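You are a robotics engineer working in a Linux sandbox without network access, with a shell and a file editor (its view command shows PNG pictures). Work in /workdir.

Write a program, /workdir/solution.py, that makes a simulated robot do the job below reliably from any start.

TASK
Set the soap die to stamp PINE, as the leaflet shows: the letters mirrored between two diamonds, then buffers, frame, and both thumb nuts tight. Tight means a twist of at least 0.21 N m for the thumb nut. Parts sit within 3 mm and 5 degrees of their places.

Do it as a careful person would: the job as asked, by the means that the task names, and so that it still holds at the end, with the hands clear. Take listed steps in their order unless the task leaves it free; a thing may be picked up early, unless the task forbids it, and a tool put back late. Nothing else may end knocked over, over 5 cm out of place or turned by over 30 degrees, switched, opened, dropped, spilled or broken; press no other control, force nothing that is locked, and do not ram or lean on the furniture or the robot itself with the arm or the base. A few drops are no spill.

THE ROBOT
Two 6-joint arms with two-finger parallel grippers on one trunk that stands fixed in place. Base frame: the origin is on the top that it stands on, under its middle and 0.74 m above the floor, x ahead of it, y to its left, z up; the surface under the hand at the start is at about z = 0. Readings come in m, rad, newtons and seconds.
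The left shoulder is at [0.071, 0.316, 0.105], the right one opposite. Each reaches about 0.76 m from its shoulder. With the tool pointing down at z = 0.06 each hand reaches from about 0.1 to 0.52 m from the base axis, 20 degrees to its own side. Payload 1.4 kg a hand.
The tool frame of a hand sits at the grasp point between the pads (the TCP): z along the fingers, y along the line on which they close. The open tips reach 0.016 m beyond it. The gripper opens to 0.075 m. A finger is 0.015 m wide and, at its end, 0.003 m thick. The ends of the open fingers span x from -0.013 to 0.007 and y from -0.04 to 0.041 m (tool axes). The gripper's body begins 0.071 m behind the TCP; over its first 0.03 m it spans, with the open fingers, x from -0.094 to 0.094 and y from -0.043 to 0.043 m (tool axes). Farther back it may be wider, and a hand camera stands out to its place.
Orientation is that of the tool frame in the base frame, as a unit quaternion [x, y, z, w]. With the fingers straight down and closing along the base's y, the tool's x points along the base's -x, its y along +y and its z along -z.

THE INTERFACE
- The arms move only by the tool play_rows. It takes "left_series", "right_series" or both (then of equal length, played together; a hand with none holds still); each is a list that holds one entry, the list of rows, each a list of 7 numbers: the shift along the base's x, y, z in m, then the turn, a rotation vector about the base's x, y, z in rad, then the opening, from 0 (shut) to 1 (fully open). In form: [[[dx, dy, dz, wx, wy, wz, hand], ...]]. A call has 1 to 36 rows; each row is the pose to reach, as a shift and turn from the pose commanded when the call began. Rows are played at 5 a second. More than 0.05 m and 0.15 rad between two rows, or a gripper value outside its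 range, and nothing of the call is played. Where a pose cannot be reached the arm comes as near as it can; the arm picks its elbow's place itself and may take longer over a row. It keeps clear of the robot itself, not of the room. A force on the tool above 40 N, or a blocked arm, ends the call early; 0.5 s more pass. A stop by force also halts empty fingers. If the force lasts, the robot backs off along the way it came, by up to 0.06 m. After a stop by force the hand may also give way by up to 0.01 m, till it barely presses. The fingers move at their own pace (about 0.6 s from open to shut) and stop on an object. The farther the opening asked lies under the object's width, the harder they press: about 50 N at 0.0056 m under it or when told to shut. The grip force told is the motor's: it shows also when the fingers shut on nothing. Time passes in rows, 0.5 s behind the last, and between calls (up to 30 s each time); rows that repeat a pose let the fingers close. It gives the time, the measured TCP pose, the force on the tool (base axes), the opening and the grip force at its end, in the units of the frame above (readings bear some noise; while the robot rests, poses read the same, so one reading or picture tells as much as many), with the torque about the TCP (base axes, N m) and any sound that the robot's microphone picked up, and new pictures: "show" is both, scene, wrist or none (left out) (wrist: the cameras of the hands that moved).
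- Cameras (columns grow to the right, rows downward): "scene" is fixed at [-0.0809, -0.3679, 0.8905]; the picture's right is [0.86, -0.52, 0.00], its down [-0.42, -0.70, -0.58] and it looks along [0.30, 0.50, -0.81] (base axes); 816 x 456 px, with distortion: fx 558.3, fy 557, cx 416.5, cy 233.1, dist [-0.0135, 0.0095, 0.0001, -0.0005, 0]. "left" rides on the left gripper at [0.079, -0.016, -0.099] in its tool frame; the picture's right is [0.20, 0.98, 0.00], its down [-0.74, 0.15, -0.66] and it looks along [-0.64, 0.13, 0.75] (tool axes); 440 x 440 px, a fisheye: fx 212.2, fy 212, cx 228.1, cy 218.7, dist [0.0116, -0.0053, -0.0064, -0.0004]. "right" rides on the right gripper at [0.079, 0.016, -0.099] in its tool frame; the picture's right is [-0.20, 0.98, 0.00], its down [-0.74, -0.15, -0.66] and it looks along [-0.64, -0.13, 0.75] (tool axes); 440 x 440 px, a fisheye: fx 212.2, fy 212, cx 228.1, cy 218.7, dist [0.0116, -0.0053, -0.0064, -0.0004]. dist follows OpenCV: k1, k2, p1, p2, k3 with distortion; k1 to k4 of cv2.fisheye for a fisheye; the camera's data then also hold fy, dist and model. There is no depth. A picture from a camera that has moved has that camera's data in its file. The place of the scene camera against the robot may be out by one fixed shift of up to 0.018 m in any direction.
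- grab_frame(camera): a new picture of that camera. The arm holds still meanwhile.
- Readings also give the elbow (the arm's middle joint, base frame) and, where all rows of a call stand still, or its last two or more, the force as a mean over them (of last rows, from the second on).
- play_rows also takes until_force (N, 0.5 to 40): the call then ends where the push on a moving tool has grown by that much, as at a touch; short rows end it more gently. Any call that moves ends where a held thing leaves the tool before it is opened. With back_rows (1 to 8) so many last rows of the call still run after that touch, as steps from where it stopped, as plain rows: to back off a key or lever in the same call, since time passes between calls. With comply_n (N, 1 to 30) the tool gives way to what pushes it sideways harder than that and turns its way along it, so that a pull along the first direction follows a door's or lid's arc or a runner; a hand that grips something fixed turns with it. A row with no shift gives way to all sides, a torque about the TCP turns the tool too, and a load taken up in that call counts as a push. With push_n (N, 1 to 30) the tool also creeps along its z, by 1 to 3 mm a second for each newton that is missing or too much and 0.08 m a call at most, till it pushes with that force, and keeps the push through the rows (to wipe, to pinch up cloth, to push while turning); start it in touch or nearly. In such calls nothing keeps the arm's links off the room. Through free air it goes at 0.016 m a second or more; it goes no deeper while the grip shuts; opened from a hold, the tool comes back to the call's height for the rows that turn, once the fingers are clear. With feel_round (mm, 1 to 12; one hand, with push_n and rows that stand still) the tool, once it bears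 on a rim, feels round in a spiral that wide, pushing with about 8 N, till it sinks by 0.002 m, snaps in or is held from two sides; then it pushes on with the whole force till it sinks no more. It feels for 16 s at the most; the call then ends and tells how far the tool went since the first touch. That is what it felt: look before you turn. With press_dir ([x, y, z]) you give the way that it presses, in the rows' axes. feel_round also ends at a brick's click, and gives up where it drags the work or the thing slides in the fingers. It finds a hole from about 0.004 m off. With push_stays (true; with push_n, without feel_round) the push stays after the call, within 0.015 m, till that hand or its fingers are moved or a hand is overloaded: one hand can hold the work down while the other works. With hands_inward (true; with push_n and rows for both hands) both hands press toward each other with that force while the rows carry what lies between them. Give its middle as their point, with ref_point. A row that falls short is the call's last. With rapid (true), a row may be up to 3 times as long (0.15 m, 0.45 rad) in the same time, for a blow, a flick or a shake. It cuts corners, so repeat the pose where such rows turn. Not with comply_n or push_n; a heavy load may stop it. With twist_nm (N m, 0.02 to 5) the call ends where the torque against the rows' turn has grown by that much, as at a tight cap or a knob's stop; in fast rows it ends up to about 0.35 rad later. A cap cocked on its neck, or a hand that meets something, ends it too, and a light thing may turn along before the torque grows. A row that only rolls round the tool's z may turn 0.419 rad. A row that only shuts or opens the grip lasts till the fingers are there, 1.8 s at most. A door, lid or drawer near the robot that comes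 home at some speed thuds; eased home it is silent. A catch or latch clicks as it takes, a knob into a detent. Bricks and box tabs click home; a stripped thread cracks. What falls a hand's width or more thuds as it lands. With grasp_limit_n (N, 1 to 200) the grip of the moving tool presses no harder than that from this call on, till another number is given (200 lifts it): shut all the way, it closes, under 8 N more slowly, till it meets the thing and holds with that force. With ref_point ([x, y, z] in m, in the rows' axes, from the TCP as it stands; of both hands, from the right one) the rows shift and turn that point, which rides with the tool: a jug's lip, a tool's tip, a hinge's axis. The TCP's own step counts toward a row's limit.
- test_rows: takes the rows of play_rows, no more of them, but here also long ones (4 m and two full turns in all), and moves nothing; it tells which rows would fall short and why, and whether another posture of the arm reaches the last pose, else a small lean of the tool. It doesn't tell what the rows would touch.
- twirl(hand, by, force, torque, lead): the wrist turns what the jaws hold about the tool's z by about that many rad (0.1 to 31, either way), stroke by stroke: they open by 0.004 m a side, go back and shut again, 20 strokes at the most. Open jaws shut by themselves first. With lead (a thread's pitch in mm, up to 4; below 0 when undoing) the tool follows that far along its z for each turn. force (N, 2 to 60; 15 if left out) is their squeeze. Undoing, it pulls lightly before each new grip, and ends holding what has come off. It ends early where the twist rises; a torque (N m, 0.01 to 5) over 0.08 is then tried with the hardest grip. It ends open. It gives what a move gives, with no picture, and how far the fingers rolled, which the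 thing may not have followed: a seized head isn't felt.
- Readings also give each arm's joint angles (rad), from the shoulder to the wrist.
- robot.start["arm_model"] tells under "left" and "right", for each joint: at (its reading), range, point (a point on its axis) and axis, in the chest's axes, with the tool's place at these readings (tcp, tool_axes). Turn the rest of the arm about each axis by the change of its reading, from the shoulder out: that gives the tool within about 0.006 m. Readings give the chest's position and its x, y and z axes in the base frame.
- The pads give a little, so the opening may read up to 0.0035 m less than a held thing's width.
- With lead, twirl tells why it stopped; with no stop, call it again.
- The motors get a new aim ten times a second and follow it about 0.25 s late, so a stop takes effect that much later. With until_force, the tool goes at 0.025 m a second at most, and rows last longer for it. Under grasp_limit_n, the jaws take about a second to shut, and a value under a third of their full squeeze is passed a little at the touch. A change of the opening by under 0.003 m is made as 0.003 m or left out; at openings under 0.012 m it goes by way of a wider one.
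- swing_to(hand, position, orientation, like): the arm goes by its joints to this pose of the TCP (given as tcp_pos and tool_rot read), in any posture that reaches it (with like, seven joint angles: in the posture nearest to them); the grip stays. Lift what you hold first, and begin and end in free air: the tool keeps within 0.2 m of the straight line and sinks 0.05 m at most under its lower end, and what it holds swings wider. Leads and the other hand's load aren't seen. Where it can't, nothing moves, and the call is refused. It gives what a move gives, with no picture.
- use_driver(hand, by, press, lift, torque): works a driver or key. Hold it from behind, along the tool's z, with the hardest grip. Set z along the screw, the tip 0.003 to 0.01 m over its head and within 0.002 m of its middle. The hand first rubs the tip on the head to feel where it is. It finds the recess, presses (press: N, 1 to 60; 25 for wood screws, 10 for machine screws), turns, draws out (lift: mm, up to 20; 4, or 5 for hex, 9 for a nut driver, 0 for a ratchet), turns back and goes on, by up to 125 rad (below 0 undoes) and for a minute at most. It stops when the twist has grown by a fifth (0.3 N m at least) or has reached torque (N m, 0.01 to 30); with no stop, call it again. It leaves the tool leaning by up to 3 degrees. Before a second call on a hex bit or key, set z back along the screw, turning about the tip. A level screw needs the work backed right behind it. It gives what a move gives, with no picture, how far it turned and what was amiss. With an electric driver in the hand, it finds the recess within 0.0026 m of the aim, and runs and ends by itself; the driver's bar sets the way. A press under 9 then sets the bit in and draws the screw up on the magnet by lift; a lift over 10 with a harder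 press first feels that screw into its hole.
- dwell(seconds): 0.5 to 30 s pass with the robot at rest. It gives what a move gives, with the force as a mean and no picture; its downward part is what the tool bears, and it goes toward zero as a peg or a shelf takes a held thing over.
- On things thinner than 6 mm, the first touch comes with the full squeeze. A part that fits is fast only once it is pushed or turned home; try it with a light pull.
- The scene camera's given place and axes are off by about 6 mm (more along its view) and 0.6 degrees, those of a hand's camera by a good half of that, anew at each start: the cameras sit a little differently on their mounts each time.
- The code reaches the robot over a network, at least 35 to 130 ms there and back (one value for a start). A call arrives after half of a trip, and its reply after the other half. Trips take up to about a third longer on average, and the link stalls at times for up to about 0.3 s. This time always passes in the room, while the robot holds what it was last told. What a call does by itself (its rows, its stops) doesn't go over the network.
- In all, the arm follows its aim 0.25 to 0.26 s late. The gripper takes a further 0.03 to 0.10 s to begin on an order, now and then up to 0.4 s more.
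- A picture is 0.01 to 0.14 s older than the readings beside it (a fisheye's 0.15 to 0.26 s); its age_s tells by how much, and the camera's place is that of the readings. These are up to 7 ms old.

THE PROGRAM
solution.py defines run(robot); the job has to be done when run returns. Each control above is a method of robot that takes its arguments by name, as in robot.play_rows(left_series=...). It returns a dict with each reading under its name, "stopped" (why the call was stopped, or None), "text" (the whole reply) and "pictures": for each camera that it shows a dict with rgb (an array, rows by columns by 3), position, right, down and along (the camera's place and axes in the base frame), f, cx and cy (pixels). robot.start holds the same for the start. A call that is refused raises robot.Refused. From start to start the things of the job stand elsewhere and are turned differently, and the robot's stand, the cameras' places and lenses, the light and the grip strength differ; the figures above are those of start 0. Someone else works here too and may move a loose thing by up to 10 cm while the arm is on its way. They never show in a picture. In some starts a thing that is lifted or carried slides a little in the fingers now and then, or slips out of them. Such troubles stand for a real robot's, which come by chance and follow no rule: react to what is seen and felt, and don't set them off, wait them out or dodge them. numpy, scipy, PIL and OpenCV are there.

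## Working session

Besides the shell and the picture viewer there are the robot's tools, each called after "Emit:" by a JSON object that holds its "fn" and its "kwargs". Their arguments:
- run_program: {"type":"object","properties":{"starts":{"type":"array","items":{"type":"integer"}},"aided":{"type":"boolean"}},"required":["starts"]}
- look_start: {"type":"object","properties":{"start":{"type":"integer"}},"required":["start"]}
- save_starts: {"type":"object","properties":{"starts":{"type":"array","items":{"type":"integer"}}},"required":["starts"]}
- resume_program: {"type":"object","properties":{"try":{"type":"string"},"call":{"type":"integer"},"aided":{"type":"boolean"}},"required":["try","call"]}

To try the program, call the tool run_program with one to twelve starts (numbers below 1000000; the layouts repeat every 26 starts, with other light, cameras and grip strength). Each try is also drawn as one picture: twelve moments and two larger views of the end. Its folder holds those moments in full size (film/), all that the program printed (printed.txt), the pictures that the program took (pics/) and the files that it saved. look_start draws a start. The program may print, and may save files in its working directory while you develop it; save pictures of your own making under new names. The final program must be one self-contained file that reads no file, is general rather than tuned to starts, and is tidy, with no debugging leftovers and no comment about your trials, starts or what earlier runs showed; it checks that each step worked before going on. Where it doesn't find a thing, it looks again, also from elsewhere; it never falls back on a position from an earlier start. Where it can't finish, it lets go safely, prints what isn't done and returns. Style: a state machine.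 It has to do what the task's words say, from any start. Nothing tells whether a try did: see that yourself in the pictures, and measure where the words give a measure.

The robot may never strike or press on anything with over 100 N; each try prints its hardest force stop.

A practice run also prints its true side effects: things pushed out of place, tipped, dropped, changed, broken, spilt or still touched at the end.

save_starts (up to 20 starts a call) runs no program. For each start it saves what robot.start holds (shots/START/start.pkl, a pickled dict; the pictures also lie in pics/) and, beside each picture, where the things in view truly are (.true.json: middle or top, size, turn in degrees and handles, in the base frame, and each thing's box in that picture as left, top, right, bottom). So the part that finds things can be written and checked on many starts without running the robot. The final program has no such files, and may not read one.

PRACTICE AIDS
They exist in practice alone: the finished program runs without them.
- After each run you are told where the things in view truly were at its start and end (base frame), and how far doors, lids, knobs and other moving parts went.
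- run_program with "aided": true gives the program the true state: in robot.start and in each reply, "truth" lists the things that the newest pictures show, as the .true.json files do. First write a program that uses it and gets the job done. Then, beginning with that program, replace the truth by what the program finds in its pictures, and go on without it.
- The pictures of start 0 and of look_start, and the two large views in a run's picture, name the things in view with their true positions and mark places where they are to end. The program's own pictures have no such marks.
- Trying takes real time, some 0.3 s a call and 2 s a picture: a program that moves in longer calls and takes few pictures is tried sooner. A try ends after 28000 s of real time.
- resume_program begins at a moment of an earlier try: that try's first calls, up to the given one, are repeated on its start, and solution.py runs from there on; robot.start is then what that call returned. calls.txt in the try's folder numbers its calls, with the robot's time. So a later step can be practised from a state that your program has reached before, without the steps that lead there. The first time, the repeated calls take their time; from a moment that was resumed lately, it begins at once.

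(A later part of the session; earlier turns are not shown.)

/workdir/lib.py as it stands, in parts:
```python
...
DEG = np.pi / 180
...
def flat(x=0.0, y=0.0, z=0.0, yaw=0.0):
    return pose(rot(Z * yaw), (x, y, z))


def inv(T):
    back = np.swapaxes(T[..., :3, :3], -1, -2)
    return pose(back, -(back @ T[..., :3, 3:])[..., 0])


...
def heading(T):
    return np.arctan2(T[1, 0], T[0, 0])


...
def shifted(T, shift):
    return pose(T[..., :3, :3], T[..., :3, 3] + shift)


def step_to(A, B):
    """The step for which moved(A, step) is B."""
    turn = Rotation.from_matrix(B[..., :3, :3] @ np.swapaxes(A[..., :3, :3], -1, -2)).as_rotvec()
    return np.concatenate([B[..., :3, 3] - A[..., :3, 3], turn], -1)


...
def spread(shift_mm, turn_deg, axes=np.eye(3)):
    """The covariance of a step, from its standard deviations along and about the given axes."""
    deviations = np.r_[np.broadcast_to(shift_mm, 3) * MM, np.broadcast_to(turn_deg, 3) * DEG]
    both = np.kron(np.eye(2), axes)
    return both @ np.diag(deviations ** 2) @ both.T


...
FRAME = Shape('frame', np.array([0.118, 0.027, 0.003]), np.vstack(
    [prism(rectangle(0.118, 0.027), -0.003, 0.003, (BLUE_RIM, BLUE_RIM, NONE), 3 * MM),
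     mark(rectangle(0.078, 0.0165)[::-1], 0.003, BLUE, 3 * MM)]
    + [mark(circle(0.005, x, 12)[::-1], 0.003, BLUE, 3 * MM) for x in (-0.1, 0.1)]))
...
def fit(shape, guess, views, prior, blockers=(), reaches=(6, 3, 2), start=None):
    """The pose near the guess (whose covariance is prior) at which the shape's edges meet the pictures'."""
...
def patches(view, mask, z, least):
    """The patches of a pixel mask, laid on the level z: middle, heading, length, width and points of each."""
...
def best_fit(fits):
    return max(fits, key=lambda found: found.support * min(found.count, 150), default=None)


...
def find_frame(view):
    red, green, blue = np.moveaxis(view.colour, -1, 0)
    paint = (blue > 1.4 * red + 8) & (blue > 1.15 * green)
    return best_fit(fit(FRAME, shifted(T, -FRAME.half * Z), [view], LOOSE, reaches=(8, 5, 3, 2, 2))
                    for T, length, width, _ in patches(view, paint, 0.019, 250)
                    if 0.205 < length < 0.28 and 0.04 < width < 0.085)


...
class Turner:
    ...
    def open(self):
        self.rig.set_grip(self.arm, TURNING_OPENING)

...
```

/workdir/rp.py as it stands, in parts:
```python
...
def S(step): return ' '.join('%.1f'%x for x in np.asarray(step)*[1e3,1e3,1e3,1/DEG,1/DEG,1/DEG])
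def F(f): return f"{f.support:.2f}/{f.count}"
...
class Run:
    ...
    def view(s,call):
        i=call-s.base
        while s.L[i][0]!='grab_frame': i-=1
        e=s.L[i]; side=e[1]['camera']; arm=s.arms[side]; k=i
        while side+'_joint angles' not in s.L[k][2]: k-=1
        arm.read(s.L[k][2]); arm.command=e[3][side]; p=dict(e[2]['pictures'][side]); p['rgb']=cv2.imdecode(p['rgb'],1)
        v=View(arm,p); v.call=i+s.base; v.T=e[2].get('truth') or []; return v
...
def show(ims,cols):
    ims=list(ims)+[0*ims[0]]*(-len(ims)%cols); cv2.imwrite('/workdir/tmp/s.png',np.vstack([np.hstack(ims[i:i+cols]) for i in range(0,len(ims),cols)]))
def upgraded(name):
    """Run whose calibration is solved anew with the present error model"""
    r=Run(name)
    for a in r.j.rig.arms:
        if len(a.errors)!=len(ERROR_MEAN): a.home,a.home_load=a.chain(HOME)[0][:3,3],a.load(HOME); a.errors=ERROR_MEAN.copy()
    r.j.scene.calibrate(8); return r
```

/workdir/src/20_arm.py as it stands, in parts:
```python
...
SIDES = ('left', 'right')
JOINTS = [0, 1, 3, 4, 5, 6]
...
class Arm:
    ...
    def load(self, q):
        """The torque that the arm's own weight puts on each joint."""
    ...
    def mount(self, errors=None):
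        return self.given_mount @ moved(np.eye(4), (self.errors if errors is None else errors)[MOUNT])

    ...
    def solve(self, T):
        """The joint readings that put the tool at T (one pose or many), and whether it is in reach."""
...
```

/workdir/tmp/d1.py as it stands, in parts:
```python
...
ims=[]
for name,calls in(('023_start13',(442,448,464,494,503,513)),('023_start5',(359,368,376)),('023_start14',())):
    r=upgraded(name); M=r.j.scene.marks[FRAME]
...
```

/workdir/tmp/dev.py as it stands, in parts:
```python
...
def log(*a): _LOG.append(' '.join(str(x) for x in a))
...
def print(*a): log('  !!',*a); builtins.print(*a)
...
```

```bash
cd /workdir && cat > tmp/d3.py <<'EOF'
from rp import *
for name,calls in(('023_start13',(442,448,456,464,472,480,488,494,498,500,512,514)),('023_start5',(357,359,368,376))):
    r=upgraded(name); M=r.j.scene.marks[FRAME]
    for c in calls:
        v=r.view(c); f=find_frame(v)
        if not f: 
            red, green, blue = np.moveaxis(v.colour, -1, 0); paint = (blue > 1.4 * red + 8) & (blue > 1.15 * green)
            f=best_fit(fit(FRAME, shifted(T, -FRAME.half * Z), [v], spread(25,8), reaches=(14,10,8, 5, 3, 2, 2)) for T, length, width, _ in patches(v, paint, 0.019, 250))
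        f=fit(FRAME,f.T,[v],spread(40,15),(),(6,4,3,2,2)); T=f.T
        if np.cos(heading(T)-heading(M.T))<0: T=T@flat(yaw=np.pi)
        cam=M.T@inv(T)@v.camera; tool=cam@inv(v.arm.mount()); q,ok=v.arm.solve(tool)
        print(name,v.call,F(f),'true tool - read',S(step_to(v.tool,tool)),'| q',(v.q/DEG).round(1),'dq',((q-v.q)/DEG).round(1))
EOF
./py tmp/d3.py; grep -n "" runs/023_start13/calls.txt | sed -n 440,450p | cut -c1-300
```

```text
023_start13 442 0.36/338 true tool - read -30.6 55.7 -35.2 -16.0 14.4 -4.4 | q [ 33.2  57.3  25.   75.1  81.  -23.4] dq [-11.3 -14.2  36.4 -13.2 -24.1 -10.8]
023_start13 448 0.55/338 true tool - read -22.7 33.3 -14.0 -2.7 3.4 0.0 | q [ 33.4  56.7  29.   75.9  84.4 -24.6] dq [ -3.3 -14.3  29.  -13.1  -4.7  -2.3]
023_start13 456 0.35/338 true tool - read -51.3 59.3 -31.6 -4.3 -5.1 -0.0 | q [ 33.2  58.4  26.   74.   80.7 -23.7] dq [ -3.1 -32.7  64.3 -37.9  -1.9  -2.6]
023_start13 464 0.27/330 true tool - read -66.2 94.1 -55.7 -14.6 11.2 -4.8 | q [ 33.2  58.   24.2  72.5  80.6 -23.7] dq [-13.3 -27.8  62.9 -27.4 -22.7 -12.6]
023_start13 472 0.32/338 true tool - read -59.2 89.0 -52.4 -17.5 14.8 -5.9 | q [ 33.2  58.9  23.   72.2  80.7 -23.6] dq [-14.4 -23.7  56.6 -22.1 -27.2 -14.1]
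023_start13 480 0.52/338 true tool - read -32.0 38.7 -25.3 -1.2 6.7 -0.3 | q [ 33.1  57.5  27.1  74.4  80.6 -23.5] dq [ -3.4 -13.5  30.4 -11.2  -5.3  -2.7]
023_start13 488 0.54/338 true tool - read -30.0 38.9 -23.5 -2.1 7.3 -0.3 | q [ 33.3  57.4  27.5  74.4  80.6 -23.4] dq [ -3.9 -12.6  28.5 -10.1  -6.5  -3. ]
023_start13 494 0.83/338 true tool - read 5.0 5.4 -0.4 -2.9 4.4 0.2 | q [ 32.8  52.5  35.5  79.5  85.9 -25.5] dq [ -2.5  11.2 -21.9  13.   -5.1  -1.8]
023_start13 498 0.78/333 true tool - read -1.5 6.8 -4.1 -1.6 3.2 0.3 | q [ 33.3  57.4  28.6  73.7  80.7 -23.5] dq [-1.6  1.3 -1.6  2.2 -3.3 -0.5]
023_start13 500 0.72/334 true tool - read -7.5 7.7 -5.2 -1.0 2.3 0.2 | q [ 33.3  62.6  26.6  73.3  80.7 -23.5] dq [-0.9 -4.   9.  -3.5 -2.2 -0.3]
023_start13 512 0.81/338 true tool - read 5.6 5.5 -0.8 -3.6 5.9 0.1 | q [ 32.2  51.5  39.1  71.1  80.4 -24.4] dq [ -3.   14.8 -28.5  17.2  -6.6  -1.5]
023_start13 514 0.75/338 true tool - read 1.1 1.1 -0.7 -1.8 3.5 0.1 | q [ 32.2  49.5  52.5  59.9  80.5 -24.4] dq [-1.4  3.4 -6.1  4.8 -3.6 -0.5]
023_start5 357 0.80/315 true tool - read 1.1 3.7 -1.6 -0.4 3.3 0.1 | q [ 43.6  56.9  29.8  73.4  79.6 -39.8] dq [ -1.3  10.8 -21.3  12.7  -2.8  -0.5]
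023_start5 359 0.48/333 true tool - read -12.5 35.6 -10.7 -1.1 6.3 -0.2 | q [ 43.5  64.8  23.   74.8  79.2 -39.9] dq [ -3.8 -10.3  22.3  -7.2  -5.6  -3.1]
023_start5 368 0.68/180 true tool - read -232.6 119.1 18.0 2.5 12.9 1.9 | q [ 42.   57.1  24.5  74.4  79.3 -41.9] dq [  9.2 -57.3  80.5 -14.7  -4.6  12.9]
023_start5 376 0.63/334 true tool - read -220.6 241.9 118.1 -9.3 31.0 -14.1 | q [ 43.5  58.9  23.   74.4  79.4 -40.5] dq [-24.  -54.2  61.9  33.3 -25.  -40.7]
440:440 656.3 s test_rows
441:441 659.1 s play_rows
442:442 659.1 s grab_frame
443:443 661.6 s play_rows
444:444 661.7 s grab_frame
445:445 662.9 s test_rows
446:446 663.0 s test_rows
447:447 665.7 s play_rows
448:448 665.8 s grab_frame
449:449 668.2 s play_rows
450:450 668.3 s grab_frame
```

```bash
cd /workdir && cat > tmp/d4.py <<'EOF'
from rp import *
from scipy.optimize import least_squares
r=upgraded('023_start13'); M=r.j.scene.marks[FRAME]; ims=[]
for c in(464,498,442):
    v=r.view(c); ims.append(cv2.resize(v.raw[...,::-1],None,fx=1.4,fy=1.4))
show(ims,3)
EOF
./py tmp/d4.py
```

```text
(no output)
```

View /workdir/tmp/s.png

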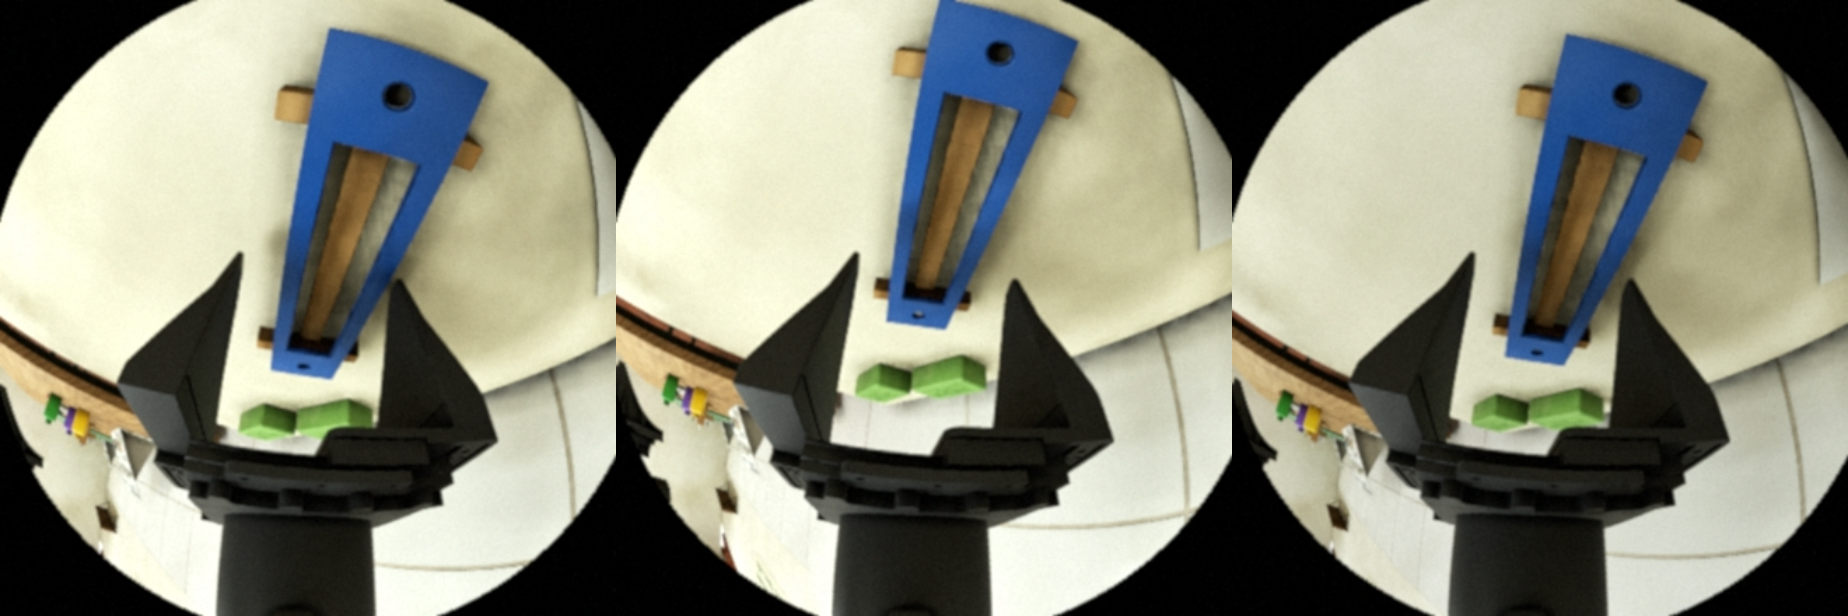

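```bash
cd /workdir && cat > tmp/d5.py <<'EOF'
from rp import *
rows=[]
for d in glob.glob('/workdir/runs/023_start*'):
    if d.endswith('start1'): continue
    L=pickle.load(open(d+'/log.pkl','rb'))
    for e,n in zip(L[1:],L[2:]):
        if e[0]=='play_rows' and e[3]['tag'] in('reach','carry','search','examine','tie_arms','learn_arms','reach_nut','aim','recover') and not e[2].get('stopped'):
            for side in SIDES:
                if np.abs(n[3][side]-e[3][side]).max()>.01:
                    q=np.array(e[2][side+'_joint angles'])[JOINTS]; rows.append(np.r_[n[3][side],n[3][side]-q]/DEG)
R=np.array(rows); print(len(R))
for j,edges in((2,[0,24,27,30,33,36,40,50,70,100,120,130,140,180]),(3,[-90,0,30,50,70,80,84,86,88,95]),(1,[-60,-30,-20,-10,0,20,40,60,90])):
    for a,b in zip(edges,edges[1:]):
        m=(R[:,j]>=a)&(R[:,j]<b)
        if m.any(): e=np.abs(R[m,6:]).max(1); print('j%d'%(j+1),a,b,m.sum(),'median %.1f p90 %.1f max %.1f'%(np.median(e),np.percentile(e,90),e.max()))
r=Run('023_start0'); print(r.arms['left'].limits/DEG)
EOF
./py tmp/d5.py; grep -n -A70 "right thu" runs/023_start0/log.txt | head -100 | cut -c1-190
```

```text
1472
j3 0 24 18 median 4.8 p90 7.1 max 16.8
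j3 24 27 9 median 1.1 p90 3.2 max 6.4
j3 27 30 5 median 1.3 p90 2.5 max 2.9
j3 30 33 2 median 1.3 p90 1.8 max 1.9
j3 33 36 10 median 0.6 p90 2.5 max 4.8
j3 36 40 18 median 0.7 p90 2.8 max 4.0
j3 40 50 63 median 0.6 p90 1.8 max 2.6
j3 50 70 113 median 0.4 p90 1.1 max 2.4
j3 70 100 384 median 0.4 p90 0.7 max 1.9
j3 100 120 587 median 0.4 p90 0.8 max 1.2
j3 120 130 210 median 0.5 p90 0.7 max 1.1
j3 130 140 46 median 0.4 p90 0.7 max 1.2
j3 140 180 7 median 0.5 p90 0.7 max 1.0
j4 30 50 11 median 0.4 p90 0.9 max 1.2
j4 50 70 916 median 0.4 p90 0.8 max 2.1
j4 70 80 355 median 0.4 p90 1.0 max 6.8
j4 80 84 77 median 0.3 p90 1.0 max 6.4
j4 84 86 110 median 0.5 p90 1.9 max 7.8
j4 86 88 2 median 0.9 p90 1.1 max 1.1
j2 -60 -30 3 median 0.3 p90 0.5 max 0.5
j2 -30 -20 9 median 0.4 p90 0.7 max 1.0
j2 -20 -10 51 median 0.4 p90 0.6 max 1.1
j2 -10 0 417 median 0.5 p90 0.8 max 1.2
j2 0 20 560 median 0.4 p90 0.7 max 1.9
j2 20 40 279 median 0.4 p90 0.9 max 2.4
j2 40 60 139 median 0.6 p90 2.1 max 6.4
j2 60 90 14 median 5.2 p90 7.5 max 16.8
[[-148.  -88.    2.  -88.    2. -118.]
 [ 173.  118.  175.   88.  178.  118.]]
153:469 750s right thu examine [168,-187,15] lean 0 0.73/182 [([166, -184, 16], -122.0, 0)]
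154:471 750s right thu plan right final cost 0.2 lean -0 x 0 [168,-187,15]->[321,45,45] j6 19 -48
155:478 761s right thu reach 0.1 0.9 0.2 0.2 0.0 0.1 0.73/92 moved 0.9 0.8 0.1 0.0 0.0 -0.1
156:481 765s right thu grasp held 0.1 0.0 -0.1 0.0 0.0 0.0 0.74/90 open 0.0287 F 50.0
157-     held 482 0.2 -0.2 -0.2 -0.0 -0.1 -0.0 0.45/55 | slid 1.2 0.3 -0.7 0.1 -19.7 0.0 0.51/58 px 0.4  tz -1 tilt 0
158-     held 484 0.3 -0.1 -0.2 -0.1 -0.1 0.0 0.56/55 | slid -1.3 0.2 1.3 0.1 -26.9 0.0 0.63/56 px 0.3  tz 0 tilt 1
159-     held 486 0.1 -0.1 -0.3 0.0 -0.5 0.0 0.66/54 | slid 0.5 -0.0 -0.9 0.0 -2.2 0.0 0.68/55 px 0.2  tz -0 tilt 0
160:486 771s right thu aim miss -1.4 -0.9 19.7 0.1 0.2 -0.1
161-   dab -4.1 -2.2 14.5 0.6 -0.3 -0.3 rim 14 Fz 4.7
162-     held 492 -0.4 -0.2 0.7 0.0 -0.6 0.0 0.57/56 | slid -0.1 -0.2 0.3 0.0 -0.9 0.0 0.58/56 px 0.2  tz 1 tilt 1
163:492 780s right thu feel_height 1.0 drift 1.2 -0.4 0.0 0.0 -0.0 -0.2
164-   dab -2.9 1.7 13.4 0.6 -0.3 0.6 rim 14 Fz 2.9
165-   dab -1.0 1.0 13.3 0.5 -0.3 0.1 rim 14 Fz 2.2
166-     held 503 -0.5 -0.1 0.6 0.0 -0.7 -0.0 0.56/55 | slid -0.2 -0.1 -0.1 0.1 -2.4 0.0 0.56/55 px 0.2  tz 1 tilt 1
167-   dab -1.3 -0.3 13.1 0.6 -0.3 0.1 rim 14 Fz 2.4
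168-   dab 0.1 1.2 13.5 0.6 -0.4 0.2 rim 14 Fz 3.9
169-     held 514 -0.5 -0.1 0.7 0.1 -0.6 0.0 0.52/55 | slid 0.4 -0.0 -2.0 0.1 -8.7 0.0 0.53/55 px 0.2  tz 1 tilt 1
170-   dab 0.3 -1.1 13.1 0.6 -0.4 0.1 rim 14 Fz 2.4
171-   dab 0.6 -0.2 13.4 0.5 -0.3 0.0 rim 14 Fz 3.3
172-     held 525 -0.5 -0.2 0.7 0.0 -0.6 0.0 0.56/55 | slid -1.1 -0.1 0.8 0.1 -25.7 0.0 0.61/57 px 0.1  tz 1 tilt 1
173-   dab 0.7 0.5 13.3 0.5 -0.2 -0.1 rim 14 Fz 2.8
174-   dab 0.0 -2.1 13.0 0.6 -0.4 -0.1 rim 14 Fz 0.1
175-     held 536 -0.6 -0.2 0.6 0.0 -0.8 0.0 0.54/55 | slid -0.2 -0.2 -0.2 0.0 -3.0 0.0 0.57/55 px 0.2  tz 1 tilt 1
176-   dab 1.9 0.4 13.5 0.6 -0.4 -0.1 rim 14 Fz 4.6
177-   dab -0.3 -2.0 13.2 0.4 -0.2 -0.2 rim 14 Fz 1.4
178-     held 547 -0.5 -0.3 0.6 0.0 -0.8 0.0 0.53/55 | slid -0.3 -0.2 -0.2 0.0 -3.4 0.0 0.56/55 px 0.1  tz 1 tilt 1
179-   dab -0.1 0.4 13.1 0.5 -0.4 0.0 rim 14 Fz 4.8
180-   dab -1.1 -0.7 12.9 0.5 -0.4 -0.1 rim 14 Fz 2.6
181-     held 556 -0.6 -0.1 0.6 0.0 -0.8 0.0 0.54/55 | slid -1.5 0.1 3.5 0.1 -19.2 0.0 0.55/60 px 0.2  tz 1 tilt 2
182:  !! right thumb nut: the part does not go in
183:556 879s right thu insert FAILED 0.74/90 off 0.3 0.4 0.0 -0.1 -0.1 0.2
184:558 881s right thu recover 
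185-     held 559 0.1 -0.0 0.0 0.0 -0.1 -0.0 0.54/55 | slid 0.3 -0.1 -0.7 -0.0 -4.0 -0.0 0.57/55 px 0.2  tz 1 tilt 3
186-     held 561 0.5 -0.0 -0.0 -0.0 -0.1 0.0 0.48/56 | slid 1.9 0.1 -2.6 0.0 -2.2 -0.0 0.62/54 px 0.9  tz 1 tilt 1
187:565 896s right thu lay_down taken 0.00 [([294, -238, 8], -129.0, 0)]
188:567 896s right thu plan right final cost 0.1 lean -0 x 0 [297,-239,8]->[321,45,45] j6 0 -48
189:573 904s right thu reach -0.4 0.1 -0.2 0.1 0.1 0.1 0.62/90 moved -0.8 0.4 0.1 -0.0 0.0 -0.1
190:576 909s right thu grasp held -0.6 0.0 -0.7 0.0 -0.2 0.0 0.61/90 open 0.0286 F 50.1
191-     held 577 -0.6 -0.0 -1.0 0.0 -0.5 -0.0 0.57/55 | slid 1.0 0.2 -3.1 0.0 -0.4 0.0 0.67/54 px 0.5  tz -1 tilt 0
192-     held 579 -1.7 0.2 1.6 0.1 -20.5 0.0 0.49/55 | slid -1.7 0.2 1.6 0.1 -20.5 0.0 0.57/59 px 3.1 ADOPTED tz 2 tilt 1
193:  !! right thumb nut: the pose is out of reach
194:579 914s right thu aim FAILED 0.61/90 off 0.3 -0.2 0.1 -0.0 -0.1 -1.0
195:581 916s right thu recover 
196-     held 582 -0.0 -0.1 -0.0 0.0 -0.1 0.0 0.53/59 | slid -2.7 -0.0 1.8 -0.0 -9.7 0.0 0.59/53 px 0.1  tz 2 tilt 1
197-     held 584 0.3 -0.2 -0.0 0.0 -0.3 0.0 0.41/59 | slid -0.5 0.0 -1.1 0.0 -9.0 0.0 0.55/52 px 1.2  tz 2 tilt 16
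198:588 931s right thu lay_down taken 0.00 [([290, -243, 8], -127.0, 0)]
199:590 931s right thu plan right final cost 0.1 lean -0 x 0 [299,-239,8]->[321,45,45] j6 0 -48
200:597 941s right thu reach -1.6 0.6 -0.3 0.1 0.2 0.2 0.64/92 moved -6.3 -5.5 0.1 -0.0 -0.0 -0.0
201:600 946s right thu grasp held -1.7 0.0 -0.7 0.0 -0.2 0.0 0.59/90 open 0.0286 F 49.4
202-     held 601 -1.3 -0.1 -0.8 0.1 -0.5 0.0 0.61/56 | slid 0.4 0.1 -3.0 0.1 0.2 0.0 0.71/53 px 0.8  tz -1 tilt 0
203-     held 603 -1.4 0.0 -0.7 -0.0 -0.3 -0.0 0.52/56 | slid -1.1 0.1 -1.3 -0.0 -1.6 0.0 0.53/55 px 0.3  tz -0 tilt 1
204-     held 605 -1.6 -0.1 -0.7 0.0 -0.7 0.0 0.62/56 | slid -1.5 0.0 -1.2 -0.0 -3.0 -0.0 0.64/55 px 0.2  tz -1 tilt 0
205-     held 607 -1.6 -0.1 -0.8 0.0 -0.7 0.0 0.58/55 | slid -1.2 0.0 -1.6 0.0 -3.1 -0.0 0.63/55 px 0.2  tz -0 tilt 1
206-     held 609 -1.6 -0.1 -0.6 0.0 -0.2 -0.0 0.58/55 | slid -2.3 0.4 1.5 0.1 -20.4 0.0 0.65/59 px 0.2  tz -0 tilt 1
207:609 956s right thu aim miss -3.5 0.9 14.7 -1.0 0.2 0.2
208-   dab -7.1 -1.2 14.1 0.5 -0.2 -0.0 rim 14 Fz 0.7
209-     held 615 -2.0 -0.1 -0.1 0.0 -0.2 -0.0 0.56/55 | slid -1.7 -0.0 -1.1 0.1 -3.4 -0.0 0.59/54 px 0.2  tz 0 tilt 1
210:615 965s right thu feel_height 0.6 drift -0.9 0.3 0.0 0.0 -0.0 -0.0
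211-   dab -0.6 2.0 13.9 0.7 -0.5 0.3 rim 14 Fz 2.5
212-   dab -1.7 -0.1 13.6 0.5 -0.3 0.1 rim 14 Fz 3.5
213-     held 626 -2.0 -0.1 -0.0 0.0 -0.2 0.0 0.56/55 | slid -3.3 -0.1 1.2 0.0 -26.5 0.0 0.58/55 px 0.0  tz 0 tilt 1
214-   dab -0.2 -0.2 13.6 0.5 -0.2 -0.0 rim 14 Fz 2.8
215-   dab 0.4 0.2 13.6 0.3 -0.2 0.0 rim 14 Fz 3.1
216-     held 637 -3.1 -0.0 0.1 0.1 -26.9 0.0 0.55/55 | slid -3.1 -0.0 0.1 0.1 -26.9 0.0 0.64/55 px 3.3 ADOPTED tz 0 tilt 1
217:  !! right thumb nut: the pose is out of reach
218:637 1000s right thu insert FAILED 0.59/90 off -0.0 0.5 0.1 -0.0 -0.1 -0.2
219:639 1002s right thu recover 
220-     held 640 0.5 0.1 0.2 0.0 -0.2 0.0 0.62/55 | slid 1.9 -0.0 -0.9 0.1 4.6 0.0 0.58/57 px 0.8  tz 0 tilt 3
221-     held 642 0.6 0.1 0.2 0.0 -0.4 0.0 0.57/55 | slid -0.1 0.2 -1.4 0.0 -15.1 0.0 0.57/52 px 1.0  tz 1 tilt 16
222:646 1017s right thu lay_down taken 0.00 [([290, -234, 8], -128.0, 0)]
223:648 1017s right thu plan right final cost 0.1 lean -0 x 0 [299,-238,8]->[321,45,45] j6 0 -48
224:655 1027s right thu reach -2.0 1.0 -0.9 -0.1 0.3 0.2 0.61/90 moved -7.0 3.0 0.2 -0.1 -0.0 -1.2
225:658 1031s right thu grasp held -2.4 0.0 -1.3 0.0 -0.3 0.0 0.62/90 open 0.0285 F 49.9
226-     held 659 -2.7 0.0 -0.8 0.0 -26.1 0.0 0.61/55 | slid -2.7 0.0 -0.8 0.0 -26.1 0.0 0.73/57 px 3.5 ADOPTED tz -0 tilt 1
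227:  !! right thumb nut: the pose is out of reach
228:659 1031s right thu carry FAILED 0.62/90 off 0.6 0.1 0.1 -0.0 -0.0 -0.7
229:661 1033s right thu recover 
230-     held 662 -0.0 0.0 -0.0 0.0 -0.3 0.0 0.66/54 | slid -0.5 0.2 0.1 0.0 -4.6 0.0 0.70/52 px 0.1  tz -0 tilt 1
231-     held 664 -0.0 0.1 0.0 0.0 -0.5 0.0 0.54/54 | slid -0.6 0.1 0.1 0.0 -4.7 0.0 0.56/50 px 0.1  tz -0 tilt 16
232:668 1044s right thu lay_down taken 0.00 [([292, -235, 8], -125.0, 0)]
233:670 1044s right thu plan right final cost 0.1 lean -0 x 0 [300,-239,8]->[321,45,45] j6 0 -48
234:677 1054s right thu reach -1.6 0.2 -0.9 0.0 0.2 0.2 0.65/90 moved -5.8 2.0 0.1 0.0 -0.0 -0.8
235:680 1058s right thu grasp held -1.8 0.0 -1.4 0.0 -0.3 0.0 0.61/90 open 0.0284 F 49.9
236-     held 681 -1.5 0.0 -1.5 0.0 -0.7 -0.0 0.60/55 | slid 0.2 0.2 -3.8 0.1 0.2 -0.0 0.69/53 px 0.5  tz 0 tilt 0
237-     held 683 -1.7 0.1 -1.4 0.0 -0.3 -0.0 0.49/55 | slid -1.8 0.1 -0.6 0.0 -20.8 0.0 0.56/59 px 0.2  tz -1 tilt 1
238-     held 685 -1.8 -0.1 -1.5 0.0 -0.6 0.0 0.62/55 | slid -1.0 -0.0 -2.7 0.0 -1.5 0.0 0.64/53 px 0.2  tz -0 tilt 1
239-     held 687 -0.0 0.1 -2.8 0.1 -20.2 0.0 0.54/55 | slid -0.0 0.1 -2.8 0.1 -20.2 0.0 0.64/57 px 3.5 ADOPTED tz -2 tilt 1
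240:  !! right thumb nut: the pose is out of reach
241:687 1068s right thu aim FAILED 0.61/90 off 0.4 -0.3 0.1 0.0 -0.0 -0.8
242:689 1070s right thu recover 
243-     held 690 -0.3 0.2 0.0 0.1 -0.2 0.0 0.44/57 | slid -3.9 0.0 3.5 0.0 -10.8 0.0 0.61/51 px 1.8  tz -2 tilt 0
244-     held 692 -0.2 0.2 0.1 0.0 -0.3 0.0 0.45/58 | slid -2.3 0.1 1.6 0.0 -9.5 0.0 0.65/55 px 1.3  tz -1 tilt 5
245:696 1085s right thu lay_down taken 0.00 [([296, -238, 8], -124.0, 0)]
246:700 1092s right thu examine [299,-240,7] lean 0 0.78/182 [([296, -238, 8], -124.0, 0)]
247:702 1092s right thu plan right final cost 0.1 lean -0 x 0 [299,-240,7]->[321,45,45] j6 -1 -48
248:709 1103s right thu reach -1.8 0.9 -0.2 -0.0 0.2 0.3 0.64/90 moved -0.1 -0.2 0.1 -0.0 -0.0 -1.0
249:712 1107s right thu grasp held -1.9 0.0 -0.7 0.0 -0.3 0.0 0.58/90 open 0.0284 F 49.9
250-     held 713 -1.7 0.0 -0.9 0.0 -0.7 -0.0 0.58/55 | slid -0.2 0.2 -2.9 0.0 -0.1 -0.0 0.66/53 px 0.2  tz 0 tilt 0
251-     held 715 -1.9 0.1 -0.8 0.0 -0.6 0.0 0.57/55 | slid -2.1 0.1 0.3 0.1 -20.6 0.0 0.59/59 px 0.2  tz -1 tilt 1
252-     held 717 -1.9 0.0 -0.7 0.0 -0.5 -0.0 0.59/55 | slid -2.7 0.4 1.3 0.1 -20.3 0.0 0.61/59 px 0.0  tz 0 tilt 1
```

```bash
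cd /workdir && wc -l src/*.py
```

```text
    93 src/10_geometry.py
   144 src/20_arm.py
    91 src/30_view.py
   139 src/40_shapes.py
    78 src/45_fit.py
    93 src/50_calibration.py
   206 src/60_finding.py
   207 src/70_motion.py
   259 src/75_grasps.py
   174 src/80_scene.py
    90 src/85_hands.py
   549 src/90_job.py
  2123 total
```

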